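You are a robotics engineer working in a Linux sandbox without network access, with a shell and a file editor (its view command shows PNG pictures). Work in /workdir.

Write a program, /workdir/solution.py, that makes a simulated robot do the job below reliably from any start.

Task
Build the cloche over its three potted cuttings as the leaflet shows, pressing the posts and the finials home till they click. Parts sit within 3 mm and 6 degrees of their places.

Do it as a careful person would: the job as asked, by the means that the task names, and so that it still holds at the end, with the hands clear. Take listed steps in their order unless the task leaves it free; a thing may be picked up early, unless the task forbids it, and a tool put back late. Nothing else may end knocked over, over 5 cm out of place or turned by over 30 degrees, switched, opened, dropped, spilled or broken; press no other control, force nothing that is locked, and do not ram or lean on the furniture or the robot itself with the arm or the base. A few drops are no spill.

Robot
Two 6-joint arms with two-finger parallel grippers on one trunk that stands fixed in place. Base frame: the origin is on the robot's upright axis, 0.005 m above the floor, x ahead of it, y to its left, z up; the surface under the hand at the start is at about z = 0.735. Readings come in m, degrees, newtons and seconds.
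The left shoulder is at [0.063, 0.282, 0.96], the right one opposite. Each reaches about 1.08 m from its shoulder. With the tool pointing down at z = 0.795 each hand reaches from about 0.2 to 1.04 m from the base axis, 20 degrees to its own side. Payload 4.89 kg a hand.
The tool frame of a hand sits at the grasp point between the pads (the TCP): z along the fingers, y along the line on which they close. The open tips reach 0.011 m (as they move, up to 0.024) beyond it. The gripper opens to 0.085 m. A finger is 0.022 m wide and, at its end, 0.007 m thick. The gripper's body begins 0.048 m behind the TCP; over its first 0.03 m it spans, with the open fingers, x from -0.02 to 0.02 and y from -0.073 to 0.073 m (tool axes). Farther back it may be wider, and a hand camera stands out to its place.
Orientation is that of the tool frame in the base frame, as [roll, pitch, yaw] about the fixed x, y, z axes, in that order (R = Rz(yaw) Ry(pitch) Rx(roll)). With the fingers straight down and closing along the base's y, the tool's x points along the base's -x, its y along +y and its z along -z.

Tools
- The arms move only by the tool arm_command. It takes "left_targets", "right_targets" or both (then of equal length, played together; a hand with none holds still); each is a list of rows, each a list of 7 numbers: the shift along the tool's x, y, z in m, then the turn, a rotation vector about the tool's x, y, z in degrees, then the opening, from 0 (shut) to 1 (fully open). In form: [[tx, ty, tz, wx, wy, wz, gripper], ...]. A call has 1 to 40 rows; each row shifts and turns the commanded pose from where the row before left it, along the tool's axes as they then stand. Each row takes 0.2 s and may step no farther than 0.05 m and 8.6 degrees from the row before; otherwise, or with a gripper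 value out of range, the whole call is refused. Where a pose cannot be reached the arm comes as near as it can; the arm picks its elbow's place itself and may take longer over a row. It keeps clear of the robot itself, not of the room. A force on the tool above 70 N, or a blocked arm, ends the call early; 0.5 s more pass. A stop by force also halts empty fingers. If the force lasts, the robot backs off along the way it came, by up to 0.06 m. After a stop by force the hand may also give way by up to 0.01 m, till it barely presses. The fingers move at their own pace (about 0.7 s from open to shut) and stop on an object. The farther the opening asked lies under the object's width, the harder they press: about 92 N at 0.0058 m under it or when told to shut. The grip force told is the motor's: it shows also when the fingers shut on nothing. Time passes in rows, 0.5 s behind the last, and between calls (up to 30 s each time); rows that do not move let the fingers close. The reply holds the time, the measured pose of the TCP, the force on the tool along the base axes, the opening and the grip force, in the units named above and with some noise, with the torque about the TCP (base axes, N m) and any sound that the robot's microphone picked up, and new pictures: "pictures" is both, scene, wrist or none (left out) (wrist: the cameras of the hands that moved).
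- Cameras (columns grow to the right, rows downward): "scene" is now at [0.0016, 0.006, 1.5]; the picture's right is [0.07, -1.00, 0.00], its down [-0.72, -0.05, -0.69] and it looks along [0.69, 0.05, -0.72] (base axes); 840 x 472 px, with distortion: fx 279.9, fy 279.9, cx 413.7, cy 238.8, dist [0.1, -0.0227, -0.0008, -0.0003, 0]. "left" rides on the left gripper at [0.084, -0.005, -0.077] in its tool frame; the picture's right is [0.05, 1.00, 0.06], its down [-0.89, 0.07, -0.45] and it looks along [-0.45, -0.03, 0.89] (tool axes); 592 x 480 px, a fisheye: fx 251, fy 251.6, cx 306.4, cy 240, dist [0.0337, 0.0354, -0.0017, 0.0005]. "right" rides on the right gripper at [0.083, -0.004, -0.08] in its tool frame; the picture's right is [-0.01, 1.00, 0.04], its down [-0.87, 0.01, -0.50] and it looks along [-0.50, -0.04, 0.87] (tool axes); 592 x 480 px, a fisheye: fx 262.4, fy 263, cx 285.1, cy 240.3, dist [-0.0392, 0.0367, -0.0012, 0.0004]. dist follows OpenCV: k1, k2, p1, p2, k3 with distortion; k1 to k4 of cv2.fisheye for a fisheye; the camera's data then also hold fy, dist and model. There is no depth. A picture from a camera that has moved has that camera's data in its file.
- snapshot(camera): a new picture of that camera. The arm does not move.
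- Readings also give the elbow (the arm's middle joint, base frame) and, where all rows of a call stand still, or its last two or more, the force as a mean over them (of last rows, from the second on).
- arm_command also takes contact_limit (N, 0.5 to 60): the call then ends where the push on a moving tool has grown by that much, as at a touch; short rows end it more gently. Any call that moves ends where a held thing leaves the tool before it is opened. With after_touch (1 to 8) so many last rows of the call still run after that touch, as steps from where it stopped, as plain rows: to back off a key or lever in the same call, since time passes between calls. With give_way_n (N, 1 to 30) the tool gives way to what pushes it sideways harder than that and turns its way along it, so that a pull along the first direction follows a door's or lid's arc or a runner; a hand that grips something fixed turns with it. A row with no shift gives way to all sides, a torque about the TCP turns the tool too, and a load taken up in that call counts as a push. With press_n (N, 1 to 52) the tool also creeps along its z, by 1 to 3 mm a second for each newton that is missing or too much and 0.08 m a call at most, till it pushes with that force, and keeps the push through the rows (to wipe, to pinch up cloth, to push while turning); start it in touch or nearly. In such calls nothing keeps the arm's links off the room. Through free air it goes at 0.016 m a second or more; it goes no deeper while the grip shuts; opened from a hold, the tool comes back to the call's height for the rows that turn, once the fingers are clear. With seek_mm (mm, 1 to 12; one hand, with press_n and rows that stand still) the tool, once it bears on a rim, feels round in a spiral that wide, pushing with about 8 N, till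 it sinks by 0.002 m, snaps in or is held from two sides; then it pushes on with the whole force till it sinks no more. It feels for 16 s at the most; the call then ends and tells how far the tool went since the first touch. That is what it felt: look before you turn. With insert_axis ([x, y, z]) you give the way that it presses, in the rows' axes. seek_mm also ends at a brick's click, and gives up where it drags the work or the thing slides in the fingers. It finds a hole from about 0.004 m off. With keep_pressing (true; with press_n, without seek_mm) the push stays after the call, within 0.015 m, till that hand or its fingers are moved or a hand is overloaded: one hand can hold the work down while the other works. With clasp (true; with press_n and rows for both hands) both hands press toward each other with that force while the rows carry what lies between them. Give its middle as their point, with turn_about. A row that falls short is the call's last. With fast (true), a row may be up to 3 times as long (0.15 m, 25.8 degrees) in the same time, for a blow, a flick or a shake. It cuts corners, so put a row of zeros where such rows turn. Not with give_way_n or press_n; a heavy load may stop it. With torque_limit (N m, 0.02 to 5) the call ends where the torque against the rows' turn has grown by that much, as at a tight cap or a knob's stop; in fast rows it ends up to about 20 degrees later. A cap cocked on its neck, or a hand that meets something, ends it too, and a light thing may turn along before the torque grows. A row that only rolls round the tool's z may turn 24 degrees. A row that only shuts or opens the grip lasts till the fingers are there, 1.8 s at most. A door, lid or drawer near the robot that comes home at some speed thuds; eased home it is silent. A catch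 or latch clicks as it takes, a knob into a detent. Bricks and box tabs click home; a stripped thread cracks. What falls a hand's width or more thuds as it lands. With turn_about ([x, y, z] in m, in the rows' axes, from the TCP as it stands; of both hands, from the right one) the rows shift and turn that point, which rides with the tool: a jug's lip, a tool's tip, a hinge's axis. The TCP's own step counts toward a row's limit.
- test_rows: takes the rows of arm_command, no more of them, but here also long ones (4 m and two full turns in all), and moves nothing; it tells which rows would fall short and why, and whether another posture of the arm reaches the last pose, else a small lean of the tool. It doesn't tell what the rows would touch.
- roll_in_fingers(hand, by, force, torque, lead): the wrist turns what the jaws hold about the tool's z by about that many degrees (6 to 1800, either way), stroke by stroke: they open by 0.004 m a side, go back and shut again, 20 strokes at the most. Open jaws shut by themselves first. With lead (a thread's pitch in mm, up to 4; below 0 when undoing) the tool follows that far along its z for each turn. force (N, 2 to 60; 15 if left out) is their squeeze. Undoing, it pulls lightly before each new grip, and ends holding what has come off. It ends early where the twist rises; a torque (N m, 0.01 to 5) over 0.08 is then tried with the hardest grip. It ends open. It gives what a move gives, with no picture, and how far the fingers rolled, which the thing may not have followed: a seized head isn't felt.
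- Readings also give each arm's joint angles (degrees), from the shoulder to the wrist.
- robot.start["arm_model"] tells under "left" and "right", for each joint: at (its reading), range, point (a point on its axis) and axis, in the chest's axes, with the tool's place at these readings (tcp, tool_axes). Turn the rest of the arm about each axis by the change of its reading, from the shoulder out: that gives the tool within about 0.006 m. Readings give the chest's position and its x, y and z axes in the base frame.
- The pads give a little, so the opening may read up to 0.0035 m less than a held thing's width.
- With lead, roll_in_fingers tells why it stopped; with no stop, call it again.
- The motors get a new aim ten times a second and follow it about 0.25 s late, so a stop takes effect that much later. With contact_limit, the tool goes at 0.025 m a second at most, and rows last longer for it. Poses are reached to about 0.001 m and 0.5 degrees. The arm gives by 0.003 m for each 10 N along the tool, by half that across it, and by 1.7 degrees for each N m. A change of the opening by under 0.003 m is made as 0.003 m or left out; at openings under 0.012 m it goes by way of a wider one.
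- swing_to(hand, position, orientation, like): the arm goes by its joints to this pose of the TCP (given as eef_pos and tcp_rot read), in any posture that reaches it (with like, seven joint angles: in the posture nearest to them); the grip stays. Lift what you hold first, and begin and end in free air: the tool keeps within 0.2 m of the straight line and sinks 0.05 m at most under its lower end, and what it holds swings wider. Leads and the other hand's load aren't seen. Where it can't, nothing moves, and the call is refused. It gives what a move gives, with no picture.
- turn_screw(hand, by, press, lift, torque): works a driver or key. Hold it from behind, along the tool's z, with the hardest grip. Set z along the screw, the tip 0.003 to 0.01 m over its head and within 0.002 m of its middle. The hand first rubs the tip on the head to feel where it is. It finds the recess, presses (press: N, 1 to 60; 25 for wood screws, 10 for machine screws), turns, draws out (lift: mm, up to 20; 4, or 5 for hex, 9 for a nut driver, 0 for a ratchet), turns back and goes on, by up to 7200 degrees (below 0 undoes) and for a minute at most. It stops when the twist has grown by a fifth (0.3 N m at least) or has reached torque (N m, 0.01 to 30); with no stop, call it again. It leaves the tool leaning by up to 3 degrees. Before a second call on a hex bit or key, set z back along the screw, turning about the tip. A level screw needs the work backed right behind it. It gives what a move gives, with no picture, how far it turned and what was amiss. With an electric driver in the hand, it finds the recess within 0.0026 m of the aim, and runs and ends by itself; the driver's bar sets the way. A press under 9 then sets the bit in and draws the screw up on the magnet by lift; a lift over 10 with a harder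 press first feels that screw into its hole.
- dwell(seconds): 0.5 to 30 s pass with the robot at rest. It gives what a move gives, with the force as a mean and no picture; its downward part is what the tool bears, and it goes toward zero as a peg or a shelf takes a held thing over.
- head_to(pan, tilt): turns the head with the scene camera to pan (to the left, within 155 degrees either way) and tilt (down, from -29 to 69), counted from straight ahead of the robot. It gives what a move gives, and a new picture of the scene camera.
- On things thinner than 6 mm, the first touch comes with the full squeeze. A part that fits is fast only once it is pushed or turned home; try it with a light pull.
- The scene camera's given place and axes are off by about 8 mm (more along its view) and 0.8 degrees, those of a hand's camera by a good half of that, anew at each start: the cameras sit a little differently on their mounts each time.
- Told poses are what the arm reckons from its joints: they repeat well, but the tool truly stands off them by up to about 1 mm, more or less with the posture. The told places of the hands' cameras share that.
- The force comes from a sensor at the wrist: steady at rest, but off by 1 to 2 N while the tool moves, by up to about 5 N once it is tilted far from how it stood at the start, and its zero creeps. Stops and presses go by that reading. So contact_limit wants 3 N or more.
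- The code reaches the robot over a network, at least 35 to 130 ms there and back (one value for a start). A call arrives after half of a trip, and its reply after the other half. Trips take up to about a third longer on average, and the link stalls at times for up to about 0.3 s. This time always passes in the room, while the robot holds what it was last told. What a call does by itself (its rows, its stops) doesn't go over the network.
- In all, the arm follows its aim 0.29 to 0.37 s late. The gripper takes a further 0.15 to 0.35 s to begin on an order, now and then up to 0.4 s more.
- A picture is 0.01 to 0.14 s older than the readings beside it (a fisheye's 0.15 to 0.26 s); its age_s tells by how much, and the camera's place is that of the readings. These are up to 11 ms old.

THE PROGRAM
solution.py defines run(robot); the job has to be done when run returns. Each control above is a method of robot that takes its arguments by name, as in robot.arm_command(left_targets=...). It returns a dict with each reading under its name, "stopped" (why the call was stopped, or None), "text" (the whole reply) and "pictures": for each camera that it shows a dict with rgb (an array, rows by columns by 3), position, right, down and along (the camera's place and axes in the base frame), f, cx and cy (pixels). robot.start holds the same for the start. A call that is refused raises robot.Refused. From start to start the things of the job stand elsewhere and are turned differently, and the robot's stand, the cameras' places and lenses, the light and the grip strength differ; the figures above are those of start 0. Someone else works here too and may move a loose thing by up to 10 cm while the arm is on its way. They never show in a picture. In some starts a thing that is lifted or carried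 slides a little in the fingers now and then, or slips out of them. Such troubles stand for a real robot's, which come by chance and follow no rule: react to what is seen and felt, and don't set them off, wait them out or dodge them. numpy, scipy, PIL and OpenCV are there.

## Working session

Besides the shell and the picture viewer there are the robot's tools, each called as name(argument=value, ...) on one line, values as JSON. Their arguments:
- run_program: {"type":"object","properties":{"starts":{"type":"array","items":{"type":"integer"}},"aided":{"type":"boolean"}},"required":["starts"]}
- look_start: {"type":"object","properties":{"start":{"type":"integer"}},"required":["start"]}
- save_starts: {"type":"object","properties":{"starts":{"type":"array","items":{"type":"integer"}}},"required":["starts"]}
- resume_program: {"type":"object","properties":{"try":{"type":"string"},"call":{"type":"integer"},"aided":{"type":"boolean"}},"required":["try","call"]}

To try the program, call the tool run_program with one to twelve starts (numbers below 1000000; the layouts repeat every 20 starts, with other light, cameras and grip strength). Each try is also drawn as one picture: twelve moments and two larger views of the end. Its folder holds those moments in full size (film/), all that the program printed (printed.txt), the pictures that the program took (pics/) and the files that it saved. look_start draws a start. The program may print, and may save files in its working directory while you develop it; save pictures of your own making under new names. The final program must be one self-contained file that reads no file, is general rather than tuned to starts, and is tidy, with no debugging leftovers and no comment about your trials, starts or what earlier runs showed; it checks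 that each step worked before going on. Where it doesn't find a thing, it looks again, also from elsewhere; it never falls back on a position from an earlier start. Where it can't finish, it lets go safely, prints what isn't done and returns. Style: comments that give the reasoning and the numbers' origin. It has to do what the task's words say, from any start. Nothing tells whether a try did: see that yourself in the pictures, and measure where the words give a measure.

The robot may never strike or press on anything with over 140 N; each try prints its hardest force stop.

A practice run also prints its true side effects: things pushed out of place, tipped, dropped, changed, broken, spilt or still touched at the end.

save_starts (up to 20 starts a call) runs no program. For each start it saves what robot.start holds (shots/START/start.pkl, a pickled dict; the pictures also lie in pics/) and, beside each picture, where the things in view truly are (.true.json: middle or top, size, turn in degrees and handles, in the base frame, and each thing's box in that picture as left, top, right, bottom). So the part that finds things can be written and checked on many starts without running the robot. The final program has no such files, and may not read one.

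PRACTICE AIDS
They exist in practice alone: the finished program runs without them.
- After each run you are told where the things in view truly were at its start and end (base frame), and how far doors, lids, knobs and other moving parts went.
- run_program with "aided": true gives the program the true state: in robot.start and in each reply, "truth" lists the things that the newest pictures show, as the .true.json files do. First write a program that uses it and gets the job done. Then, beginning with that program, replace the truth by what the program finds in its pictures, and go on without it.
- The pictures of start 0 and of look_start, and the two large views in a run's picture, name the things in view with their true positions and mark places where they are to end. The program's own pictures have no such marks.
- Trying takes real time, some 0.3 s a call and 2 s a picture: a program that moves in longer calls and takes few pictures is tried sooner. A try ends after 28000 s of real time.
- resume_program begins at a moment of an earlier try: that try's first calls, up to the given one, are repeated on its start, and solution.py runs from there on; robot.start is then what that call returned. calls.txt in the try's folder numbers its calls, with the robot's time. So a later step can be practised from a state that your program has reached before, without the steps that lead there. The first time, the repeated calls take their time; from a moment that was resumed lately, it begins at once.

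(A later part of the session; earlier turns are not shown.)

```bash
cd /workdir; cat src/b_model.py; cat src/c_find.py
```

```text
# ---------------------------------------------------------------------------
# The kit. Sizes are in mm, measured on the parts; all of them share one scale.
# A part's origin is the middle of its foot, its x runs along it and its z up.
# ---------------------------------------------------------------------------

CORNERS = [(1, 1), (-1, 1), (-1, -1), (1, -1)]
BASE_LENGTH, BASE_WIDTH, BASE_TOP = 202.0, 144.9, 24.7
SOCKET_X, SOCKET_Y = 85.9, 57.3
SOCKETS = [(a * SOCKET_X, b * SOCKET_Y) for a, b in CORNERS]
WELL_PITCH, WELL_FLOOR = 49.4, 7.5
POST_WIDTH, TENON, POST_SHOULDER, POST_LENGTH = 19.0, 15.2, 119.7, 131.5
PANE_LENGTHS, PANE_THICKNESS, PANE_HEIGHT = {"short pane": 104.8, "long pane": 162.1}, 4.1, 103.1
FRAME_FOOT = BASE_TOP - TENON + POST_SHOULDER
FRAME_BAR, FRAME_HEIGHT, ROOF_LIP = 20.8, 13.4, 6.2
ROOF_FOOT = FRAME_FOOT + FRAME_HEIGHT - ROOF_LIP
RIDGE_TOP, RIDGE_PIN_X, RIDGE_PIN = 58.1, 76.3, 9.5
FINIAL_RADIUS, FINIAL_LENGTH = 7.65, 29.7
POST_PITCH, POST_FLOOR = 47.7, 6.9      # in their stand
PANE_PITCH, PANE_FLOOR = 34.1, 7.8
COVERS = ("roof", "frame")              # the parts that hide all under them, from the top


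def block(length, width, low, high, x=0.0, y=0.0):
    return [(x + a * length / 2, y + b * width / 2, z) for a, b in CORNERS for z in (low, high)]


def ring(radius, z, x=0.0, y=0.0, sides=20):
    return [(x + radius * np.cos(a), y + radius * np.sin(a), z)
            for a in np.arange(sides) * 2 * np.pi / sides]


class Solid:
    """A convex piece of a part."""

    def __init__(self, stuff, corners):
        self.stuff, self.corners = stuff, corners
        self.hull = ConvexHull(corners)
        self.planes = np.unique(self.hull.equations.round(7), axis=0)
        self.middle = (corners.max(0) + corners.min(0)) / 2
        self.half = (corners.max(0) - corners.min(0)) / 2

    def distance(self, points):
        """A close lower bound of the distance to these points; below 0 inside."""
        to_faces = (points @ self.planes[:, :3].T + self.planes[:, 3]).max(-1)
        to_box = norm(np.maximum(abs(points - self.middle) - self.half, 0), axis=-1)
        return np.where(to_box > 0, np.maximum(to_faces, to_box), to_faces)

    def hides(self, eye, points):
        """Which of these points lie behind the solid."""
        near = self.planes[:, :3] @ eye + self.planes[:, 3]
        far = points @ self.planes[:, :3].T + self.planes[:, 3]
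        crossing = near / (near - far + 1e-15)
        entry = np.where(near > far, crossing, 0).max(1, initial=0)
        return entry < np.where(near > far, 1, crossing).min(1, initial=1)

    def edges(self):
        """The ends of each edge, and the normals of the two faces that meet in it."""
        normals = self.hull.equations[:, :3]
        for face, neighbours in enumerate(self.hull.neighbors):
            for across, other in enumerate(neighbours):
                if other > face and normals[face] @ normals[other] < 0.9999:
                    ends = self.corners[np.delete(self.hull.simplices[face], across)]
                    yield ends[0], ends[1], normals[face], normals[other]


def edge_samples(solids, markings):
    """Points along a part's edges, each with the edge's direction and its faces' normals."""
    edges = [edge for solid in solids if solid.stuff not in ("leaf", "glass")
             for edge in solid.edges() if norm(edge[1] - edge[0]) > 0.5 * MM]
    edges += [(a, b, *[UP if a[2] else -UP] * 2)
              for line in markings for a, b in zip(line, np.roll(line, -1, 0))]
    samples = []
    for a, b, left, right in edges:
        # Short edges tell as much about a pose as long ones, so they are sampled more densely.
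        count = max(1, round(0.6 * (norm(b - a) / MM) ** 0.7))
        samples += [(a + (b - a) * (i + 1) / (count + 1), unit(b - a), left, right)
                    for i in range(count)]
    samples = np.array(samples)
    points, _, left, right = samples.transpose(1, 0, 2)
    covered = [solid.distance(points + (one - other / 2) * 0.2 * MM) < 0
               for solid in solids for one, other in ((left, right), (right, left))]
    return samples[~np.any(covered, 0)]


def kit_solids():
    """Each part as convex pieces. Leaves and the roof's glass hide things but have no edges."""
    ribs = [block(6.7, 6.7, TENON, POST_SHOULDER, a * 6.05, b * 6.05) for a, b in CORNERS]
    post = ribs + [block(7.6, 7.6, TENON, POST_SHOULDER), block(10.9, 10.9, 0, TENON),
                   ring(2.9, POST_SHOULDER, sides=10) + ring(2.9, 128.2, sides=10)
                   + ring(1.3, POST_LENGTH, sides=10)]
    frame = [bar for s in (-1, 1) for bar in (
        block(2 * SOCKET_X + FRAME_BAR, FRAME_BAR, 0, FRAME_HEIGHT, y=s * SOCKET_Y),
        block(FRAME_BAR, 2 * SOCKET_Y + FRAME_BAR, 0, FRAME_HEIGHT, x=s * SOCKET_X))]
    rafters = [block(3.4, 0.1, 9.7, 12.7, x, s * 59) + block(3.4, 0.1, 48.5, 51.5, x, s * 8)
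               for x in (-86.2, -29.8, 29.8, 86.2) for s in (-1, 1)]
    roof = rafters + [block(179, 121.7, ROOF_LIP, 12.8), block(179, 17.1, 49.3, RIDGE_TOP),
                      block(64, 11, RIDGE_TOP, 76.5)]
    pins = [ring(2.5, RIDGE_TOP, x, sides=10) + ring(2.5, RIDGE_TOP + RIDGE_PIN, x, sides=10)
            for x in (-RIDGE_PIN_X, RIDGE_PIN_X)]
    return {
        "base": {"paint": [block(BASE_LENGTH, BASE_WIDTH, 0, BASE_TOP)]},
        "pot": {"clay": [ring(13.7, 0) + ring(18.9, 33) + ring(20.2, 46.8)],
                "leaf": [(ring(17, 46.8) + ring(19, 70) + ring(12, 85))[::2]]},
        "post": {"steel": post},
        **{name: {"acrylic": [block(length, PANE_THICKNESS, 0, PANE_HEIGHT)]}
           for name, length in PANE_LENGTHS.items()},
        "frame": {"paint": frame},
        "roof": {"paint": roof, "steel": pins,
                 "glass": [block(168, 116, 7, 8) + block(168, 15, 46, 47)]},
        "finial": {"brass": [ring(7.3, 0) + ring(7.3, 18.5) + ring(0.8, FINIAL_LENGTH)]},
        "post stand": {"wood": [block(200, 46, 0, 21.5)]},
        "pane stand": {"wood": [block(95, 137.5, 0, 28.2)]},
    }


def kit_markings():
    """The rims of the holes in the parts' tops and feet."""
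    return {"base": [block(12.5, 12.5, BASE_TOP, BASE_TOP, x, y)[::2] for x, y in SOCKETS]
            + [ring(17.1, BASE_TOP, i * WELL_PITCH) for i in (-1, 0, 1)],
            "frame": [ring(3.9, FRAME_HEIGHT, x, y, sides=10) for x, y in SOCKETS],
            "finial": [ring(3.6, 0, sides=14)]}


NOWHERE = shift(z=-10)      # where a part is put that has not been found


def grips_at(height, beyond, leans, y=0.0):
    """Grips from above on a point that lies this far beyond the TCP, with these leans."""
    return [shift(0, y * MM, height * MM) @ tool_axes(0, lean) @ shift(z=-beyond * MM)
            for lean in leans]


class Kind:
    """What the parts of one name have in common.

    turns: in how many ways round it looks the same. width: where it is gripped.
    room: by how much more the fingers open. squeeze: by how much less they shut.
    grips: poses of the tool on it. seats: its poses on the base.
    lift: how far it rises before it is free. depth: how far it sinks into its seat.
    feet: the points that have to find their way in. play: by how much they may miss.
    """

    def __init__(self, name, scale, turns=2, width=0, room=18, squeeze=None, grips=(),
                 seats=(), lift=10, depth=0, feet=((0, 0, 0),), play=0.4, clicks=False):
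        def scaled(pose):
            return make_pose(pose[:3, 3] * scale, pose[:3, :3])

        size = scale * MM
        self.name, self.clicks = name, clicks
        self.solids = [Solid(stuff, np.array(corners) * size)
                       for stuff, pieces in kit_solids()[name].items() for corners in pieces]
        self.edges = edge_samples(self.solids, [np.array(line) * size
                                                for line in kit_markings().get(name, [])])
        self.corners = np.vstack([solid.corners for solid in self.solids])
        self.turns = [turn(z=360 * i / turns) for i in range(turns)]
        self.width, self.opening = width * size, width * size + room * MM
        self.shut = 0.0 if squeeze is None else self.width - squeeze * MM
        self.grips = [way @ scaled(grip) for way in self.turns for grip in grips]
        self.seats = [shift(x * size, y * size, z * size) @ turn(z=yaw) for x, y, z, yaw in seats]
        self.lift, self.depth, self.play = lift * size, depth * size, play * MM
        self.feet, self.height = np.array(feet) * size, self.corners[:, 2].max()
        self.lying = shift(-self.height / 2, 0, self.width / 2) @ turn(y=90)    # its top towards x

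    def lying_grips(self, leans, backs=(0.05,)):
        """Grips on the lying part, with the hand leaning over its top (below 0: over its foot).

        The lower corner of the 22 mm wide pads is 2 mm off the table. They reach so far back
        from the top, but end 2 mm short of the foot, to clear the table once the part stands.
        """
        grips = []
        for start in sorted({max(2 * MM, self.height - back) for back in backs}):
            for lean in leans:
                along, rise, _ = 0.011 * abs(turn(z=lean)[:3, 0])
                tips = shift(self.width / 2 - 2 * MM - rise, 0, start + along + 6 * MM * (lean < 0))
                grips += [tips @ turn(y=-90) @ tool_axes(0, -lean) @ shift(z=-tip_reach(0))
                          @ turn(z=yaw) for yaw in (0, 180)]
        return grips

    def shifting_grips(self):
        """Grips by which the lying part can be laid elsewhere."""
        return self.lying_grips(range(-45, 31, 15), (0.04, 0.06, 0.08, 0.1, 0.115))


def make_kit(scale):
    pane = dict(width=4.15, grips=grips_at(PANE_HEIGHT - 12, 10, (0, 8, 16)), lift=26,
                depth=FRAME_FOOT - BASE_TOP, play=0.35)
    handling = {
        # 4 mm of squeeze are some 30 N, on the pot's rim alone; with under 2 mm the jaws hunt.
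        "pot": dict(turns=24, width=40.2, room=16.5, squeeze=4, depth=BASE_TOP - WELL_FLOOR,
                    grips=grips_at(39, 11, (0, 10, 20, 30, 40)), play=1.0,
                    seats=[(i * WELL_PITCH, 0, WELL_FLOOR, 0) for i in (-1, 0, 1)]),
        "post": dict(turns=4, width=19, room=14, grips=grips_at(100, 11, (0, 10, 20)), lift=20,
                     seats=[(x, y, BASE_TOP - TENON, 0) for x, y in SOCKETS], depth=TENON,
                     play=0.5, clicks=True),
        "short pane": dict(pane, seats=[(s * SOCKET_X, 0, BASE_TOP, 90) for s in (-1, 1)],
                           feet=[(s * 52, 0, 0) for s in (-1, 1)]),
        "long pane": dict(pane, seats=[(0, s * SOCKET_Y, BASE_TOP, 0) for s in (-1, 1)],
                          feet=[(s * 81, 0, 0) for s in (-1, 1)]),
        "frame": dict(width=20.9, grips=grips_at(2, 24, (0,), y=SOCKET_Y), play=0.7,
                      seats=[(0, 0, FRAME_FOOT, 0)], depth=POST_LENGTH - POST_SHOULDER,
                      feet=[(x, y, 0) for x, y in SOCKETS]),
        "roof": dict(width=11.4, grips=grips_at(69, 17, (0, 10, 20)), depth=ROOF_LIP,
                     seats=[(0, 0, ROOF_FOOT, 0)], feet=[(s * 74, 0, 0) for s in (-1, 1)]),
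        "finial": dict(turns=24, width=2 * FINIAL_RADIUS, room=14, grips=grips_at(4, 24, (0,)),
                       seats=[(s * RIDGE_PIN_X, 0, ROOF_FOOT + RIDGE_TOP, 0) for s in (-1, 1)],
                       depth=RIDGE_PIN, clicks=True),
    }
    return {name: Kind(name, scale, **handling.get(name, {})) for name in kit_solids()}


class Part:
    """One thing. Its pose is kept relative to what carries it: a hand, a stand or the base."""

    def __init__(self, kind, local, carrier=None):
        self.kind, self.name = kind, kind.name
        self.local, self.carrier = local, carrier
        self.haunts = []    # (pose, carrier): where it may be if it is lost from the hand
        self.is_laid_handy = False

    @property
    def pose(self):
        return self.local if self.carrier is None else self.carrier.pose @ self.local

    def put(self, pose, carrier=None):
        self.carrier = carrier
        self.local = pose if carrier is None else inv(carrier.pose) @ pose

    def is_found(self):
        return self.pose[2, 3] > 0

    def is_upright(self):
        return self.pose[2, 2] > 0.7

    def is_fallen_post(self):
        return self.name == "post" and self.carrier is None

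    def grips(self):
        """The grips by which it can be set upright."""
        return self.kind.grips if self.is_upright() else self.kind.lying_grips((30, 45, 60))

    def middle(self):
        return apply(self.pose, UP * self.kind.height / 2)

    def corners(self):
        return apply(self.pose, self.kind.corners)

    def clearance(self, centres, radii):
        """The least gap between this part and some balls."""
        points = apply(inv(self.pose), centres)
        return min((solid.distance(points) - radii).min() for solid in self.kind.solids)


# ---------------------------------------------------------------------------
# Finding the parts on the table, roughly
# ---------------------------------------------------------------------------

CELL = 2.5 * MM
PLAN_X, PLAN_Y = np.arange(0.25, 1.15, CELL), np.arange(-0.75, 0.75, CELL)


def plan_points(height, every=1):
    x, y = np.meshgrid(PLAN_X[::every], PLAN_Y[::every])
    return np.dstack([x, y, np.full_like(x, height)])


def signs(view, table):
    """For each kind of surface, how much each pixel looks like it, from 0 to 1.

    Colours are taken as logarithms against the table's, which cancels the light's and the
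    camera's cast. So measured, red over green is -0.25 for the paint and the panes' edges,
    0.15 for brass and 0.6 for clay and leaves. Blue over green is -0.65 for brass in good
    light and -0.2 in glare.
    """
    logs = np.log(cv2.GaussianBlur(view.rgb, (0, 0), 0.7) + 4)
    middle = plan_points(table, 8)[15:-15, 12:-14].reshape(-1, 3)
    middle = middle[view.shows(middle)]
    if len(middle):
        logs -= np.median(sample(logs, view.project(middle)[None])[0], 0)
    red, light, blue = logs[..., 0] - logs[..., 1], logs[..., 1], logs[..., 2] - logs[..., 1]
    disc = cv2.getStructuringElement(cv2.MORPH_ELLIPSE, (9, 9))
    # Upright edges all run towards the pixel that lies straight below the camera.
    rows, columns = np.indices(light.shape)
    outward = unit(np.dstack([columns, rows]) - view.project(view.pose[:3, 3] - UP))
    across, down = cv2.Scharr(light, -1, 1, 0) / 32, cv2.Scharr(light, -1, 0, 1) / 32
    upright = (abs(across * outward[..., 1] - down * outward[..., 0])
               - 2 * abs(across * outward[..., 0] + down * outward[..., 1])).astype(np.float32)
    return {
        "table": (ramp(abs(red), 0.15, 0.08) * ramp(abs(blue), 0.2, 0.12)
                  * ramp(light, -0.45, -0.25)),
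        "paint": ramp(red, -0.08, -0.2),
        "leaf": ramp(red, 0.25, 0.45) * ramp(blue, -0.7, -0.4),
        "brass": (ramp(blue + np.maximum(red, 0) / 2, -0.07, -0.3)
                  * ramp(abs(red - 0.15), 0.35, 0.23)),
        "acrylic": (ramp(cv2.morphologyEx(red, cv2.MORPH_BLACKHAT, disc), 0.02, 0.1)
                    * ramp(light, -0.4, -0.2)),
        # A post mirrors what is round it: lying, the sky. Standing, it shows by its dark grooves.
        "sky": ramp(blue, 0.04, 0.14) * ramp(red, -0.2, -0.12),
        "groove": ramp(cv2.dilate(upright, None), 0.02, 0.1) * ramp(abs(red - 0.05), 0.25, 0.15),
    }


def small_spots(layer):
    """A layer without whatever is longer than 50 mm, such as the hedge's yellow leaves."""
    half = round(0.025 / CELL)
    longer = np.zeros_like(layer)
    for angle in np.radians(np.arange(0, 180, 10)):
        end = np.rint(half * np.array([np.cos(angle), np.sin(angle)])).astype(int)
        line = cv2.line(np.zeros((2 * half + 1,) * 2, np.uint8), half - end, half + end, 1)
        longer = np.maximum(longer, cv2.morphologyEx(layer, cv2.MORPH_OPEN, line))
    return np.maximum(layer - cv2.dilate(longer, None, iterations=2), 0)


class Plan:
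    """The table as seen from straight above, put together from several views."""

    def __init__(self, views, table, scale):
        self.views, self.table, self.size = views, table, scale * MM
        self.signs = [signs(view, table) for view in views]
        # The fence and the hedge have specks of every colour, but no table round them.
        self.on_table = ndimage.gaussian_filter(self.layer("table", 0), 0.03 / CELL) ** 2

    def layer(self, surface, height):
        """The signs of a surface at a height in mm: the views agree only on what is that high."""
        points = plan_points(self.table + height * self.size, 4)
        cells = np.dstack(np.meshgrid(np.arange(len(PLAN_X)), np.arange(len(PLAN_Y)))) / 4
        total, weights = 0.0, 0.02
        for view, found in zip(self.views, self.signs):
            away = norm(points - view.pose[:3, 3], axis=2)
            shown = view.shows(points.reshape(-1, 3)).reshape(away.shape)
            weight = sample((shown / (1 + (away / 0.35) ** 6)).astype(np.float32), cells)
            pixels = sample(view.project(points).astype(np.float32), cells)
            total, weights = total + weight * sample(found[surface], pixels), weights + weight
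        return total / weights

    def uprights(self):
        """The signs of standing posts: grooves that show at all heights, or all but one."""
        return np.sort([self.layer("groove", z) for z in (40, 60, 80, 100)], 0)[:2].mean(0)

    def stencil(self, shapes, yaw):
        """A filter that adds up the means over some (weight, outline in mm) shapes."""
        half = int(max(abs(np.array(shape)[:, :2]).sum(1).max() for _, shape in shapes)
                   * self.size / CELL) + 1
        stencil = np.zeros((2 * half + 1,) * 2, np.float32)
        for weight, shape in shapes:
            corners = apply(turn(z=yaw), shape)[:, :2] * self.size / CELL + half
            fine = np.zeros((4 * len(stencil),) * 2, np.float32)
            cv2.fillConvexPoly(fine, cv2.convexHull(np.rint(4 * corners + 1.5).astype(np.int32)), 1)
            stencil += weight * 16 / fine.sum() * cv2.resize(fine, stencil.shape,
                                                             interpolation=cv2.INTER_AREA)
        return stencil

    def matches(self, layers, yaws=(0,), count=4, apart=0.03):
        """The poses on the table that suit some (layer, shapes) pairs best."""
        scores, angles = np.full(layers[0][0].shape, -np.inf), np.zeros(layers[0][0].shape)
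        for yaw in yaws:
            score = sum(cv2.filter2D(layer, -1, self.stencil(shapes, yaw))
                        for layer, shapes in layers)
            angles[score > scores], scores = yaw, np.maximum(score, scores)
        points, found, least = plan_points(self.table), [], max(0.02, scores.max() / 8)
        while len(found) < count and scores.max() > least:
            cell = np.unravel_index(scores.argmax(), scores.shape)
            found.append(shift(*points[cell]) @ turn(z=angles[cell]))
            scores[norm(points - points[cell], axis=2) < apart] = -np.inf
        return found

    def candidates(self, part, pieces):
        """The places on the table where these landmarks of a part show, the clearest first."""
        def patch(length, width, x=0.0, y=0.0):
            return block(length, width, 0, 0, x, y)

        def contrast(length, width, margin, weight=1.0, place=(0, 0)):
            """The mean over a rectangle less the mean over a margin round it."""
            inner, outer = length * width, (length + 2 * margin) * (width + 2 * margin)
            weight *= outer / (outer - inner)
            return [(weight, patch(length, width, *place)),
                    (-weight, patch(length + 2 * margin, width + 2 * margin, *place))]

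        name, yaws = pieces[0].name, range(0, 180, 4)
        foot = (pieces[0].pose[2, 3] - part.pose[2, 3]) / self.size
        slots = [(piece.name, piece.local[:2, 3] / self.size) for piece in pieces[1:]]
        if name == "base":
            shapes = contrast(BASE_LENGTH, BASE_WIDTH, 20)
            return self.matches([(self.layer("paint", BASE_TOP), shapes)], yaws, apart=0.1)
        if name == "frame":
            shapes = contrast(151, 94, 21, -0.8) + contrast(192, 135, 20, 0.4)
            return self.matches([(self.layer("paint", foot + FRAME_HEIGHT), shapes)],
                                yaws, apart=0.1)
        if name == "roof":
            return self.matches([(self.layer("paint", foot + RIDGE_TOP), contrast(178, 17, 25)),
                                 (self.layer("paint", foot + 12), contrast(178, 122, 25, 0.5))],
                                yaws, count=10, apart=0.05)
        if name == "pot":
            layers = [(self.layer("leaf", z), contrast(32, 32, 8, 0.5)) for z in (40, 60)]
            return self.matches(layers, count=8, apart=0.035)
        if name == "finial":
            layer = small_spots(self.layer("brass", 9)) * self.on_table
            return self.matches([(layer, contrast(22, 12, 10))], range(0, 180, 15), 6, apart=0.02)
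        if name == "post":
            lying = self.matches([(self.layer("sky", POST_WIDTH), contrast(110, POST_WIDTH, 12))],
                                 yaws, count=3, apart=0.06)
            return ([place @ part.kind.lying for place in lying]
                    + self.matches([(self.uprights(), contrast(16, 16, 16))], count=6))
        if name == "post stand" and slots:
            shapes = [s for _, place in slots for s in contrast(16, 16, 16, 1 / len(slots), place)]
            return self.matches([(self.uprights(), shapes)], range(0, 360, 4), count=3)
        if name == "pane stand" and slots:
            layer = self.layer("acrylic", PANE_FLOOR + PANE_HEIGHT)
            shapes = [s for pane, place in slots
                      for s in contrast(PANE_LENGTHS[pane], 4, 12, 1 / len(slots), place)]
            return self.matches([(layer, shapes)], range(0, 360, 3), count=3)
        return []
```

```bash
cd /workdir; cat src/a_motion.py; cat src/c_vision.py
```

```text
"""Builds the cloche over its three potted cuttings, in the order of the leaflet.

The hands' cameras map the table. The base, seen from all round, gives the table's height,
the kit's scale and the errors of the cameras' mounts. Then each part is looked at closely,
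gripped, lowered into its seat by feel, pressed till it clicks if it is a post or a finial,
and looked at again. After any setback the hands are freed and the table is mapped anew.
"""

import cv2
import numpy as np
from numpy.linalg import inv, norm
from scipy import ndimage
from scipy.optimize import least_squares
from scipy.spatial import ConvexHull
from scipy.spatial.transform import Rotation

MM = 0.001
UP = np.array([0.0, 0.0, 1.0])


class Setback(Exception):
    """A step did not work out, but may be tried again."""


class GiveUp(Exception):
    """The job cannot be carried on."""


# ---------------------------------------------------------------------------
# Poses: 4 x 4 matrices, in metres and degrees
# ---------------------------------------------------------------------------

def unit(v):
    return v / (norm(v, axis=-1, keepdims=True) + 1e-12)


def make_pose(place=(0, 0, 0), axes=np.eye(3)):
    pose = np.eye(4)
    pose[:3, :3], pose[:3, 3] = axes, place
    return pose


def shift(x=0.0, y=0.0, z=0.0):
    return make_pose((x, y, z))


def turn(x=0.0, y=0.0, z=0.0):
    """The turn with this rotation vector."""
    return make_pose(axes=cv2.Rodrigues(np.radians([x, y, z]))[0])


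def swivel(point, yaw):
    """The turn about the upright through this point."""
    return shift(*point) @ turn(z=yaw) @ shift(*-point)


def turn_vector(pose):
    return Rotation.from_matrix(pose[:3, :3]).as_rotvec(degrees=True)


def apply(pose, points):
    return np.asarray(points) @ pose[:3, :3].T + pose[:3, 3]


def bearing(v):
    return np.degrees(np.arctan2(v[1], v[0]))


def angle_between(a, b):
    return np.degrees(np.arctan2(norm(np.cross(a, b)), np.dot(a, b)))


def distance(a, b):
    return norm(a[:3, 3] - b[:3, 3])


def turn_between(a, b):
    return norm(turn_vector(inv(a) @ b))


FINGERS_DOWN = turn(y=180)


def tool_axes(yaw=0.0, lean=0.0):
    """Fingers down and the camera behind them; a lean points the fingers ahead."""
    return turn(z=yaw) @ turn(y=-lean) @ FINGERS_DOWN


# ---------------------------------------------------------------------------
# The arms
# ---------------------------------------------------------------------------

FULL_OPENING = 0.085
MAX_STRETCH = 0.803     # shoulder to wrist; the links add up to 0.817, the arm stops 10 mm short
MAX_ROLL = 170          # the last joint's range is 175 degrees either way
ROW_STEP, ROW_TURN, MAX_ROWS = 0.045, 8.2, 40      # just inside the limits of arm_command
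GIVE_ALONG, GIVE_ACROSS = 0.3 * MM, 0.15 * MM      # how far the arm gives for each newton
TOUCH = 4.0             # N; the force reading is off by up to 2 N while the tool moves


def tip_reach(opening):
    """How far the fingertips stand beyond the TCP: 24 mm shut, 11 mm open, on an arc."""
    return 0.024 - 0.013 * (opening / FULL_OPENING) ** 2.8


class Hand:
    """One arm with its gripper: its readings, what it can reach, and its moves."""

    def __init__(self, robot, side):
        self.robot, self.side = robot, side
        self.sign = 1 if side == "left" else -1
        model = robot.start["arm_model"][side]
        self.shoulder = np.add(robot.start["chest position"], model["point"][0])
        self.mount = np.zeros(6)        # correction of the camera's told place, see View
        self.sounds = []
        self.read(robot.start)
        self.aim = self.pose            # the commanded pose, from which the rows step on
        self.opening = min(self.width, FULL_OPENING)

    def read(self, reply):
        axes = Rotation.from_euler("xyz", reply[self.side + "_tcp_rot"], degrees=True)
        self.pose = make_pose(reply[self.side + "_eef_pos"], axes.as_matrix())
        self.width = reply[self.side + "_width"]
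        self.squeeze = reply[self.side + "_grip_force"]
        self.force = np.array(reply.get(self.side + "_mean force",
                                        reply[self.side + "_wrist_force"]))
        self.torque = np.array(reply[self.side + "_torque"])
        if reply.get("heard"):
            self.sounds.append(str(reply["heard"]))

    def wrist(self, place, along):
        """The wrist's two joint centres and two axes, for a TCP and a finger direction.

        From arm_model: the last two axes cross 0.242 m behind the TCP and 0.134 m
        beside the arm's plane, and the axis before them lies 0.1 m farther back.
        """
        outer = place - 0.242 * along
        out = outer - self.shoulder
        swing = np.arctan2(out[1], out[0]) + self.sign * np.arcsin(min(1, 0.134 / norm(out[:2])))
        across = np.array([-np.sin(swing), np.cos(swing), 0.0])
        link = unit(np.cross(along, across))
        return outer, outer - 0.1 * link, across, link

    def posture(self, pose):
        """The arm's stretch, the wrist's sideways bend and its roll at this pose."""
        _, inner, across, link = self.wrist(pose[:3, 3], pose[:3, 2])
        roll = bearing([-pose[:3, 0] @ link, pose[:3, 1] @ link])
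        return norm(inner - self.shoulder), angle_between(pose[:3, 2], across) - 90, roll

    def drawn_in(self, pose, stretch=MAX_STRETCH):
        """This pose, moved level towards the shoulder till it is within reach."""
        for _ in range(4):
            excess = self.posture(pose)[0] - stretch
            if excess <= 0:
                break
            pose = shift(*(excess * unit(self.shoulder[:2] - pose[:2, 3]))) @ pose
        return pose

    def spheres(self, pose, opening):
        """Centres and radii of balls that fill the fingers, the body, the camera and the wrist."""
        half, tip = opening / 2, tip_reach(opening)
        balls = [(0, 0, z, 0.04) for z in np.arange(-0.125, -0.25, -0.03)]
        balls += [(0, 0, -0.07, 0.025), (-0.04, 0, -0.1, 0.024),
                  (0.05, 0, -0.115, 0.015), (0.086, -0.003, -0.097, 0.022)]
        for s in (-1, 1):
            for x in (-0.0065, 0.0065):
                balls += [(x, s * (half + 0.004), tip - 0.004, 0.005),
                          (x, s * (half + 0.008), tip - 0.014, 0.007),
                          (x, s * (half + 0.008), tip - 0.028, 0.007),
                          (1.5 * x, s * (half + 0.008), tip - 0.046, 0.01),
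                          (1.5 * x, s * (half + 0.025), tip - 0.05, 0.01),
                          (1.5 * x, s * (half * 0.6 + 0.04), tip - 0.072, 0.012),
                          (1.5 * x, s * (half * 0.2 + 0.056), tip - 0.094, 0.012)]
        balls = np.array(balls)
        outer, inner, across, _ = self.wrist(pose[:3, 3], pose[:3, 2])
        links = [outer, (outer + inner) / 2] + [inner + self.sign * d * across
                                                for d in (0, 0.065, 0.13)]
        return (np.vstack([apply(pose, balls[:, :3]), links]),
                np.r_[balls[:, 3], np.full(len(links), 0.06)])

    def line(self, start, end, step):
        """Poses along a straight line; the wrist rolls the way that keeps it within its range."""
        rolls = self.posture(start)[2], self.posture(end)[2]
        count = max(1, int(np.ceil(distance(start, end) / step)))
        while True:
            poses = [start]
            for t in np.arange(1, count) / count:
                mixed = (1 - t) * start + t * end
                place, along = mixed[:3, 3], unit(mixed[:3, 2])
                link = self.wrist(place, along)[3]
                axes = np.column_stack([-link, np.cross(link, along), along])
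                poses.append(make_pose(place, axes) @ turn(z=(1 - t) * rolls[0] + t * rolls[1]))
            poses.append(end)
            worst = max(turn_between(a, b) for a, b in zip(poses, poses[1:]))
            if worst <= ROW_TURN:
                return poses[1:]
            count = max(count + 1, int(count * worst / ROW_TURN))

    def play(self, poses, **options):
        """Runs through these poses, a row each; returns why it was stopped, or None."""
        for first in range(0, len(poses), MAX_ROWS):
            path = [self.aim] + poses[first:first + MAX_ROWS]
            steps = [inv(a) @ b for a, b in zip(path, path[1:])]
            rows = [np.r_[s[:3, 3], turn_vector(s), self.opening / FULL_OPENING].tolist()
                    for s in steps]
            reply = self.robot.arm_command(**{self.side + "_targets": rows}, **options)
            self.read(reply)
            if reply["stopped"]:
                self.aim = self.stopping_place(path)
                return reply["stopped"]
            self.aim = path[-1]
        return None

    def stopping_place(self, path):
        """After a stop the commanded pose lies on the path, as far along as the tool got."""
        places = [a @ turn(*(t * turn_vector(inv(a) @ b))) + shift(*(t * (b - a)[:3, 3])) - shift()
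                  for a, b in zip(path, path[1:])
                  for t in [np.clip((self.pose - a)[:3, 3] @ (b - a)[:3, 3]
                                    / (distance(a, b) ** 2 + 1e-12), 0, 1)]]
        nearest = min(places, key=lambda place: distance(place, self.pose))
        return nearest if self.is_at(nearest) else self.pose

    def is_at(self, pose):
        """Whether the tool is at this pose, but for the play of the joints."""
        return distance(pose, self.pose) < 2 * MM and turn_between(pose, self.pose) < 1

    def move(self, *corners, step=ROW_STEP, rest=0, **options):
        """Straight moves through these poses, with a still row at each corner to keep it sharp."""
        poses = [self.aim]
        for corner in corners:
            poses += self.line(poses[-1], corner, step) + [corner]
        return self.play(poses[1:-1] + [poses[-1]] * rest, **options)

    def settle(self, pose, points, within):
        """Brings these points of the tool's frame to within so much of their level places.

        Each joint sticks a little short of its aim or beyond it, by chance, and ignores
        small corrections. So the tool backs off and comes anew till it happens to be close.
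        """
        self.move(pose)
        for attempt in range(12):
            miss = norm((apply(self.pose, points) - apply(pose, points))[:, :2], axis=1).max()
            if miss < within * (1 + attempt / 12):
                break
            # A miss that keeps coming back is no chance, so a share of each one is corrected.
            error = inv(self.aim) @ self.pose
            self.aim = self.aim @ shift(*(0.3 * error[:3, 3])) @ turn(*(0.3 * turn_vector(error)))
            side = (-1) ** attempt
            away = shift(0, side * 2.5 * MM, 4 * MM) @ pose @ turn(0.6 * side, 0.6, side)
            self.play([away, away, pose])

    def sink(self, depth, step, limit=TOUCH):
        """Goes down by this much or till the tool touches something; tells whether it did."""
        return self.move(shift(z=-depth) @ self.aim, step=step, contact_limit=limit) is not None

    def tare(self):
        """Takes the sensor's zero, in free air and with whatever the hand holds."""
        self.play([self.aim] * 3)
        self.zero = self.force, self.torque

    def push(self):
        return self.force - self.zero[0]

    def twist(self, point):
        """The torque on the tool about the upright through this point."""
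        return (self.torque - self.zero[1] + np.cross(self.pose[:3, 3] - point, self.push()))[2]

    def relax(self):
        """Takes the load off the arm by aiming where the tool is."""
        self.move(make_pose(self.pose[:3, 3], self.aim[:3, :3]), step=8 * MM)

    def grips(self, width):
        """Whether the fingers press on something this wide; the pads give by up to 1 mm."""
        return self.squeeze > 3 and abs(self.width - width) < 2.5 * MM

    def set_opening(self, opening):
        self.opening = float(np.clip(opening, 0, FULL_OPENING))
        self.play([self.aim])


# ---------------------------------------------------------------------------
# Seeing: the parts' edges are fitted to those in the hands' pictures
# ---------------------------------------------------------------------------

PROFILE_STEP = 0.5      # pixels between the samples across an edge
FAINT_EDGE = 0.06       # a step in colour of this share of the brightness counts half


def nudge(amounts):
    """The small move by these three shifts in mm and three turns in degrees."""
    return shift(*np.multiply(amounts[:3], MM)) @ turn(*amounts[3:])


def gripper_solids(opening):
    """What the camera sees of its own gripper, in the tool's frame and a little too large."""
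    half, tip = opening / 2 / MM, tip_reach(opening) / MM
    shapes = [block(78, 100, -130, -56)]
    for s in (-1, 1):
        shapes += [block(24, 9, tip - 40, tip + 1, y=s * (half + 4.7)),
                   block(17, 11, tip - 50, tip - 4, y=s * (half + 13)),
                   block(42, 32, tip - 52, tip - 36, y=s * (half + 17))
                   + block(42, 70, -75, -50, y=s * 42)]
    return [Solid("gripper", np.array(shape) * MM) for shape in shapes]


class View:
    """A picture from a hand's fisheye camera."""

    def __init__(self, picture, hand):
        self.hand, self.tool, self.gripper = hand, hand.pose, gripper_solids(hand.width)
        axes = np.column_stack([picture["right"], picture["down"], picture["along"]])
        self.told = make_pose(picture["position"], Rotation.from_matrix(axes).as_matrix())
        self.focal = np.array([picture["f"], picture["fy"]])
        self.centre = np.array([picture["cx"], picture["cy"]])
        self.distortion = np.r_[1, picture["dist"]][::-1]
        self.rgb = np.asarray(picture["rgb"], np.float32)

    @property
    def pose(self):
        return self.told @ nudge(self.hand.mount)

    def project(self, points):
        seen = apply(inv(self.pose), points)
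        aside = norm(seen[..., :2], axis=-1, keepdims=True) + 1e-12
        angle = np.arctan2(aside, seen[..., 2:])
        spread = angle * np.polyval(self.distortion, angle ** 2)
        return self.centre + self.focal * seen[..., :2] / aside * spread

    def shows(self, points, parts=()):
        """Which of these points are in the lens's circle, behind neither the gripper nor a part."""
        pixels = self.project(points)
        size = np.array(self.rgb.shape[1::-1])
        shown = np.all((pixels > 3) & (pixels < size - 4), 1)
        shown &= norm(pixels - size / 2, axis=1) < 0.47 * size[0]
        for pose, solids in [(self.tool, self.gripper)] + [(p.pose, p.kind.solids) for p in parts]:
            eye, local = apply(inv(pose), self.pose[:3, 3]), apply(inv(pose), points)
            for solid in solids:
                if solid.stuff != "acrylic":
                    shown[shown] = ~solid.hides(eye, local[shown])
        return shown


def ramp(value, low, high):
    return np.clip((value - low) / (high - low), 0, 1)


def sample(image, pixels):
    return cv2.remap(image, pixels.astype(np.float32), None, cv2.INTER_LINEAR,
                     borderMode=cv2.BORDER_REPLICATE)


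class Outline:
    """The edges that a part should show in a view, and what the picture has across each."""

    def __init__(self, view, part, parts, reach):
        self.view = view
        points, along, left, right = part.kind.edges.transpose(1, 0, 2)
        gaze = unit(points - apply(inv(part.pose), view.pose[:3, 3]))
        facing = (left * gaze).sum(1) < 0, (right * gaze).sum(1) < 0
        bend = (left * right).sum(1)
        # The facets of a round side meet at a flat angle; they show only against the background.
        rounded = (bend > 0.7) & (bend < 0.9999)
        keep = np.where(rounded, facing[0] ^ facing[1], facing[0] | facing[1])
        keep &= abs((along * gaze).sum(1)) < 0.985
        just_outside = points + (left + right) * 0.15 * MM
        keep[keep] = view.shows(apply(part.pose, just_outside[keep]), parts)
        self.points = apply(part.pose, points[keep])
        self.pixels = view.project(self.points)
        tangents = unit(view.project(apply(part.pose, (points + along * MM)[keep])) - self.pixels)
        self.normals = tangents[:, ::-1] * [1, -1]
        self.offsets = np.arange(-reach, reach + PROFILE_STEP / 2, PROFILE_STEP)
        self.steps = np.zeros((len(self.points), len(self.offsets)))
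        if keep.any():
            across = self.pixels[:, None] + self.offsets[:, None] * self.normals[:, None]
            colours = np.mean([sample(view.rgb, across + t * tangents[:, None])
                               for t in (-1.5, -0.5, 0.5, 1.5)], 0)
            slope = ndimage.gaussian_filter1d(colours, 1.1, 1, order=1, mode="nearest")
            # A change of hue tells a part from its shadow, so it counts double.
            slope = (2 * slope - slope.mean(2, keepdims=True)) / PROFILE_STEP
            self.steps = norm(slope, axis=2) / (colours.mean((1, 2))[:, None] + 20)

    def peaks(self):
        """The strength (0 to 1) of the picture's edges along each profile, and their places."""
        before, here, after = (np.roll(self.steps, k, 1) for k in (1, 0, -1))
        is_peak = (here > before) & (here >= after)
        is_peak[:, [0, 1, -2, -1]] = False
        between = (after - before) / np.where(is_peak, 4 * here - 2 * before - 2 * after, np.inf)
        return (is_peak * here ** 2 / (here ** 2 + FAINT_EDGE ** 2),
                self.offsets + between * PROFILE_STEP)

    def match(self, expected, within):
        """The picture's edge nearest to each expected place, and how far it can be trusted."""
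        strengths, places = self.peaks()
        trust = strengths * np.exp(-0.5 * ((places.T - expected).T / within) ** 2)
        best = np.arange(len(trust)), trust.argmax(1)
        return places[best], trust[best]

    def moved(self, move):
        """By how many pixels each edge moves across itself when the part is moved so."""
        return ((self.view.project(apply(move, self.points)) - self.pixels) * self.normals).sum(1)


def shares(slopes):
    """Weights that give a few edges across a part as much say as the many along it."""
    ways = unit(slopes)
    spread = ways.T @ ways / max(len(ways), 1) + 0.04 * np.eye(ways.shape[1])
    leverage = ((ways @ inv(spread)) * ways).sum(1)
    return leverage / (leverage.sum() + 1e-9)


def search(strengths, slopes):
    """The move within -1..1 on each axis that lays the most edges on strong ones.

    slopes tells how many pixels each edge moves for each axis. Random moves are tried
    on blurred profiles, then ever closer round the best ones on ever sharper profiles.
    """
    random = np.random.default_rng(0)
    rows, weights = np.arange(len(slopes)), shares(slopes)
    best, spread = np.zeros((1, slopes.shape[1])), 1.0
    sweep = np.sqrt((slopes ** 2).sum(1) @ weights)
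    for keep in (60, 30, 10, 1):
        blur = max(0.6, sweep * spread / 14) / PROFILE_STEP
        bell = -0.5 * (np.arange(-int(3 * blur), int(3 * blur) + 1) / blur) ** 2
        field = np.exp(ndimage.grey_dilation(np.log(strengths + 1e-6), structure=bell[None]))
        tries = best[random.integers(len(best), size=2500)]
        tries = np.vstack([best, tries + random.uniform(-spread, spread, tries.shape)]).clip(-1, 1)
        columns = np.rint(tries @ slopes.T / PROFILE_STEP + field.shape[1] // 2).astype(int)
        scores = field[rows, columns.clip(0, field.shape[1] - 1)] @ weights
        scores -= 0.02 * (tries ** 2).sum(1)    # of equally good moves, the smallest wins
        best, spread = tries[np.argsort(-scores)[:keep]], spread / 3
    return best[0]


def landmarks(part, parts):
    """What a part is known by: itself and its load, or the frame or roof that covers them."""
    load = [other for other in parts if other.carrier is part]
    covers = [other for name in COVERS for other in load if other.name == name]
    return covers[:1] or [part] + load


def outlines_of(part, views, parts, reach):
    return [Outline(view, piece, parts, reach)
            for view in views for piece in landmarks(part, parts)]


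def overlap(finial, views, parts):
    """How well a finial's silhouette meets the yellow in the pictures, from 0 to 1."""
    middle, both, either = finial.middle(), 0.0, 1.0
    for view in views:
        eye = view.pose[:3, 3]
        across = np.linalg.svd([middle - eye])[2][1:]
        points = middle + np.mgrid[-26:27, -26:27].reshape(2, -1).T @ across * MM
        points = points[view.shows(points, [part for part in parts if part is not finial])]
        if len(points):
            logs = np.log(sample(view.rgb, view.project(points)[None])[0] + 4)
            yellow = logs[:, 1] - logs[:, 2] - np.median(logs[:, 1] - logs[:, 2])
            full = np.clip(np.percentile(yellow, 93), 0.15, 0.4)    # it fills a tenth of the window
            yellow = ramp(yellow, 0.4 * full, full)
            behind = apply(inv(finial.pose), np.vstack([eye, 2 * points - eye]))
            covered = finial.kind.solids[0].hides(behind[0], behind[1:])
            both += np.minimum(yellow, covered).sum()
            either += np.maximum(yellow, covered).sum()
    return both / either


def agreement(part, views, parts):
    """How well a part suits the pictures where it is thought to be, from 0 to 1."""
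    outlines = outlines_of(part, views, parts, 4)
    trust = np.concatenate([o.match(0, 0.7)[1] for o in outlines])
    slopes = np.vstack([np.column_stack([o.moved(shift(*step)) for step in MM * np.eye(3)])
                        for o in outlines])
    by_edges = trust @ shares(slopes) * len(trust) / (len(trust) + 3)
    # The highlights on brass are sharper than its outline, so edges alone may get it reversed.
    return (by_edges + 2 * overlap(part, views, parts)) / 3 if part.name == "finial" else by_edges


def fit(part, views, parts, spans, pivot=None):
    """Moves a part so that its edges meet the pictures'; returns their agreement.

    spans: how far it may be off, as for nudge, in the frame of the pivot (by default the
    level frame at the part's middle). parts: all that may hide it, itself included.
    """
    pivot = shift(*part.middle()) if pivot is None else pivot
    axes = np.diag(spans)[np.flatnonzero(spans)]
    amounts = np.zeros(len(axes))

    def move(step):
        return pivot @ nudge((amounts + step) @ axes) @ inv(pivot @ nudge(amounts @ axes))

    for reach, share in ((50, 1.0), (14, 0.25), (4, 0), (4, 0)):
        outlines = outlines_of(part, views, parts, reach)
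        slopes = np.vstack([np.column_stack([o.moved(move(step)) / 0.01
                                             for step in 0.01 * np.eye(len(axes))])
                            for o in outlines])
        if len(slopes) < 8:
            return 0.0
        step = np.zeros(len(axes))
        if share:
            every = len(slopes) // 700 + 1
            strengths = np.vstack([o.peaks()[0] for o in outlines])
            step = share * search(strengths[::every], share * slopes[::every])
        else:
            for within in (1.0, 0.7, 0.7):
                places, trust = np.hstack([o.match(o.moved(move(step)), within) for o in outlines])
                # Neighbouring samples err alike, so together they count as a dozen
                # measurements of 0.3 pixels each, against the spans as two sigmas.
                weighted = slopes.T * trust * 12 / 0.3 ** 2 / len(trust)
                step = np.linalg.solve(weighted @ slopes + 4 * np.eye(len(axes)),
                                       weighted @ places - 4 * amounts)
        part.put(move(step) @ part.pose, part.carrier)
        amounts = amounts + step
    return agreement(part, views, parts)


def calibrate(base, close_views, far_views, hands):
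    """Finds the cameras' mounts and the base's pose together; returns the base's true scale.

    The close views look at the base from all round, so that an error of a mount moves it
    another way in each of them, while an error of its own pose moves it the same way.
    The far views then tell a larger base from a nearer camera.
    """
    start, matches = base.pose, []
    for view in close_views:
        fit(base, [view], [base], (14, 14, 16, 0, 0, 4))
        outline = Outline(view, base, [base], 4)
        matches.append((outline, inv(base.pose), *outline.match(0, 1.5)))
        base.put(start)

    def set_up(x):
        for hand, mount in zip(hands, x[5:].reshape(-1, 6)):
            hand.mount = mount
        base.put(start @ nudge([*x[:3], 0, 0, x[3]]))
        return base.pose @ np.diag([*[1 + x[4] / 100] * 3, 1])

    def misses(x):
        scaled = set_up(x)
        # The mounts are off by some 4 mm and half a degree.
        return np.concatenate([(outline.moved(scaled @ back) - places) * np.sqrt(trust)
                               for outline, back, places, trust in matches]
                              + [x[5:] / np.tile([4, 4, 4, 0.5, 0.5, 0.5], len(hands))])

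    x = np.zeros(5 + 6 * len(hands))
    for within in (2.0, 1.2, 0.8, 0.6, 0.6):
        x = least_squares(misses, x, loss="soft_l1", f_scale=0.4).x
        scaled, back = set_up(x), inv(base.pose)
        matches = [(outline, back, *outline.match(outline.moved(scaled @ back), within))
                   for outline in outlines_of(base, close_views + far_views, [base], 10)]
    return 1 + x[4] / 100
```

```bash
cd /workdir; cp -r src /tmp/src_v4; cat dev/sub.py dev/rl.py dev/mkres.py dev/debug.py; grep -n "shifting_grips" src/*.py dev/*.py
```

```text
def sub(p,*pairs):
    s=open(p).read()
    for a,b in pairs:
        assert s.count(a)==1,(p,a,s.count(a)); s=s.replace(a,b)
    open(p,'w').write(s)
def between(p,a,b):
    s=open(p).read(); return s[s.index(a):s.index(b)]
import pickle, glob, time, types, sys
from PIL import Image
exec(open('/tmp/all.py').read()); dbg=lambda *a:None
np.set_printoptions(precision=2, suppress=True, linewidth=200)
_s=open('/workdir/dev/vis.py').read(); exec(_s[_s.index('NAMES ='):_s.index('RUNS=')]+_s[_s.index('def overlay'):_s.index('def loadcal')])
class Run:
    def __init__(s,d):
        s.d=d if '/' in d else '/workdir/runs/'+d; s.L=pickle.load(open(s.d+'/log.pkl','rb')); s.P=sorted(glob.glob(s.d+'/pics/*.png'),key=lambda f:int(f.split('/')[-1].split('_')[0]))[3:]; s.kits={}
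    def index(s,call): return next(i for i,l in enumerate(s.L) if l['call']>=call)
    def get(s,i,state=None):
        l=s.L[i]; m=s.L[i if state is None else state]
        H=[type('H',(),dict(side=k,mount=x,pose=l['tool'],width=l['width']))() for k,x in zip(('left','right'),m['mounts'])]
        w=World.__new__(World); w.hands=H; w.table=m['table']; w.scale=m['scale']
        if w.scale not in s.kits: s.kits[w.scale]=make_kit(w.scale)
        w.kit=s.kits[w.scale]; w.parts=[Part(w.kit[n],p) for n,p,c in m['parts']]; w.base=w.parts[0]
        for p,(_,_,c) in zip(w.parts,m['parts']): p.carrier=None if c is None else H[c=='right'] if isinstance(c,str) else w.parts[c]
        v=View(dict(l['pic'],rgb=np.array(Image.open(s.P[i]).convert('RGB'))),H[l['side']=='right']); v.truth=l['truth']; v.tag=l['tag']; v.call=l['call']
        return w,v
def nearest(w,v,name=None): return min((p for p in w.parts if p.kind.seats and name in(None,p.name)),key=lambda p:norm((p.middle()-v.tool[:3,3])[:2]))
def builder(r,call):
    st=pickle.load(open('/workdir/shots/0/start.pkl','rb')); b=Builder(types.SimpleNamespace(start=st))
    w0=r.get(21)[0]; w0.mark_out(); w=r.get(r.index(call))[0]; w.borders,w.far_edge=w0.borders,w0.far_edge; w.hands=b.hands; b.world=w
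    return b,w
"""mkres.py RUN CALL 'python code using b, w, hand(side)' : solution.py that resumes with the world as logged at the look with this call."""
import sys,pickle,base64,subprocess
L=pickle.load(open(f'/workdir/runs/{sys.argv[1]}/log.pkl','rb')); l=next(l for l in L if l['call']>=int(sys.argv[2])); l0=next(l for l in L if l['tag']=='pick')
st=dict(scale=l['scale'],table=l['table'],mounts=[m.tolist() for m in l['mounts']],states=[[(n,p.tolist(),c) for n,p,c in x['parts']] for x in (l0,l)])
subprocess.run(['/workdir/mk.sh','debug'])
open('/workdir/solution.py','a').write(f'''
ST={dict(st,scale=float(st['scale']),table=float(st['table']))!r}
def _survey(b):
    w=b.world; w.unpack(ST['scale']); w.table=ST['table']; CALLS[0]={sys.argv[2]}
    for h,m in zip(b.hands,ST['mounts']): h.mount=np.array(m)
    for i,state in enumerate(ST['states']):
        for p,(n,P,c) in zip(w.parts,state):
            old=(p.pose,p.carrier)
            p.local=np.array(P); p.carrier=None if c is None else b.hands[c=='right'] if isinstance(c,str) else w.parts[c]
            if isinstance(c,str): p.carrier.opening=p.kind.shut; p.haunts=[old]
        if i==0: w.mark_out()
    left,right=b.hands
    exec({sys.argv[3] if len(sys.argv)>3 else 'pass'!r},dict(globals(),**locals()))
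Builder.survey=_survey
''')


import pickle, time, traceback, sys
np.set_printoptions(precision=1, suppress=True, linewidth=200)
LOG, DBG = [], open('dbg.txt', 'w')
NAMES = {'cloche base': 'base', 'potted coleus cutting': 'pot', 'short acrylic pane': 'short pane', 'long acrylic pane': 'long pane', 'cloche top frame': 'frame', 'cloche roof': 'roof', 'grooved post': 'post', 'brass finial': 'finial'}
CALLS = [0]
def dbg(*a): print('%4d' % CALLS[0], *[round(float(x), 2) if isinstance(x, (float, np.floating)) else x for x in a], file=DBG, flush=True)
def _err(part, view):
    C = [t for t in (view.truth or []) if NAMES.get(t['name']) == part.name]
    if not C: return ''
    c = part.middle(); t = min(C, key=lambda t: norm(t['centre'] - c))
    e = (t['centre'] - c) * 1e3
    if part.is_upright(): e[2] = (t['foot_top_z'][0] - part.pose[2, 3]) * 1e3
    yaw = (t['yaw'] - bearing(part.pose[:3, 0 if part.is_upright() else 2]) + 45) % 90 - 45
    return 'err %s yaw %.1f tilt %s%s' % (e, yaw, t['tilt'], ' BIG' if norm(e) > 3 else '')
def _wrap(cls, name, after):
    inner = getattr(cls, name)
    def outer(self, *a, **k):
        DEPTH.append(name); before = a[0].pose if a and isinstance(a[0], Part) else None
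        try: r = inner(self, *a, **k)
        finally: DEPTH.pop()
        after(self, r, before, *a); return r
    setattr(cls, name, outer)
DEPTH = []
def _look(self, hand):
    r = self.robot.snapshot(camera=hand.side); CALLS[0] += 1
    v = View(r['pictures'][hand.side], hand); v.truth = r.get('truth')
    LOG.append(dict(call=CALLS[0], tag=sys._getframe(1).f_code.co_name, side=hand.side, pic={k: x for k, x in r['pictures'][hand.side].items() if k != 'rgb'}, tool=hand.pose, width=hand.width, truth=v.truth, scale=self.scale, table=self.table, mounts=[h.mount for h in self.hands],
                    parts=[(q.name, q.local, None if q.carrier is None else q.carrier.side if q.carrier in self.hands else self.parts.index(q.carrier)) for q in self.parts]))
    return v
World.look = _look
_wrap(World, 'locate', lambda w, r, b, p, V: 'take_stock' in DEPTH or dbg('locate', p.name, r, agreement(p, V, w.others()), 'moved', (p.pose - b)[:2, 3] * 1e3, _err(p, V[0])))
_wrap(World, 'note_grip', lambda w, r, b, p, h: dbg('grip', p.name, h.side, h.width / MM, h.squeeze, (p.pose - b)[:3, 3] @ h.pose[:3, :3] * 1e3, turn_vector(inv(b) @ p.pose), 'posture %.2f %.0f %.0f' % h.posture(h.pose), 'lean %.0f' % angle_between(h.pose[:3, 2], -UP)))
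_wrap(World, 'note_slide', lambda w, r, b, p, v: dbg('SLIDE' if distance(b, p.pose) > 1e-5 else 'held', p.name, agreement(p, [v], w.others()), (p.pose - b)[:3, 3] * 1e3, _err(p, v)))
_wrap(World, 'shows_seated', lambda w, r, b, p, V: dbg('SET', p.name, r, agreement(p, V, w.others()), _err(p, V[0])))
_wrap(World, 'measure', lambda w, r, b, V, O: dbg('measure', r, w.scale * 100, w.table * 1e3, *[h.mount for h in w.hands]))
def _stock(w, r, b, V):
    for p in w.parts:
        near = sorted(V, key=lambda v: distance(v.tool, p.pose))[:4]
        dbg('stock', p.name, *((p.pose[:3, 3] * 1e3, agreement(p, near, w.others()), _err(p, near[0])) if p.is_found() else ['MISSING']))
_wrap(World, 'take_stock', _stock)
_read = Hand.read
def _reading(self, reply):
    _read(self, reply)
    if reply is not self.robot.start: CALLS[0] += 1
    if reply.get('heard') or reply.get('stopped') and 'as much as was asked' not in reply['stopped'].replace('by as much as','as much as'): dbg('EVENT', reply.get('heard'), reply.get('stopped'))
Hand.read = _reading
Setback.__init__ = lambda self, *a: (dbg('SETBACK', *a), Exception.__init__(self, *a))[1]
_run = run
def run(robot):
    try: _run(robot)
    except Exception: traceback.print_exc(file=sys.stdout)
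    pickle.dump(LOG, open('log.pkl', 'wb'))
src/b_model.py:181:    def shifting_grips(self):
src/d_job.py:458:            grips = part.kind.shifting_grips()
src/d_job.py:554:                  and self.plan(part, [part.pose], part.kind.shifting_grips())[0] < np.inf]
```

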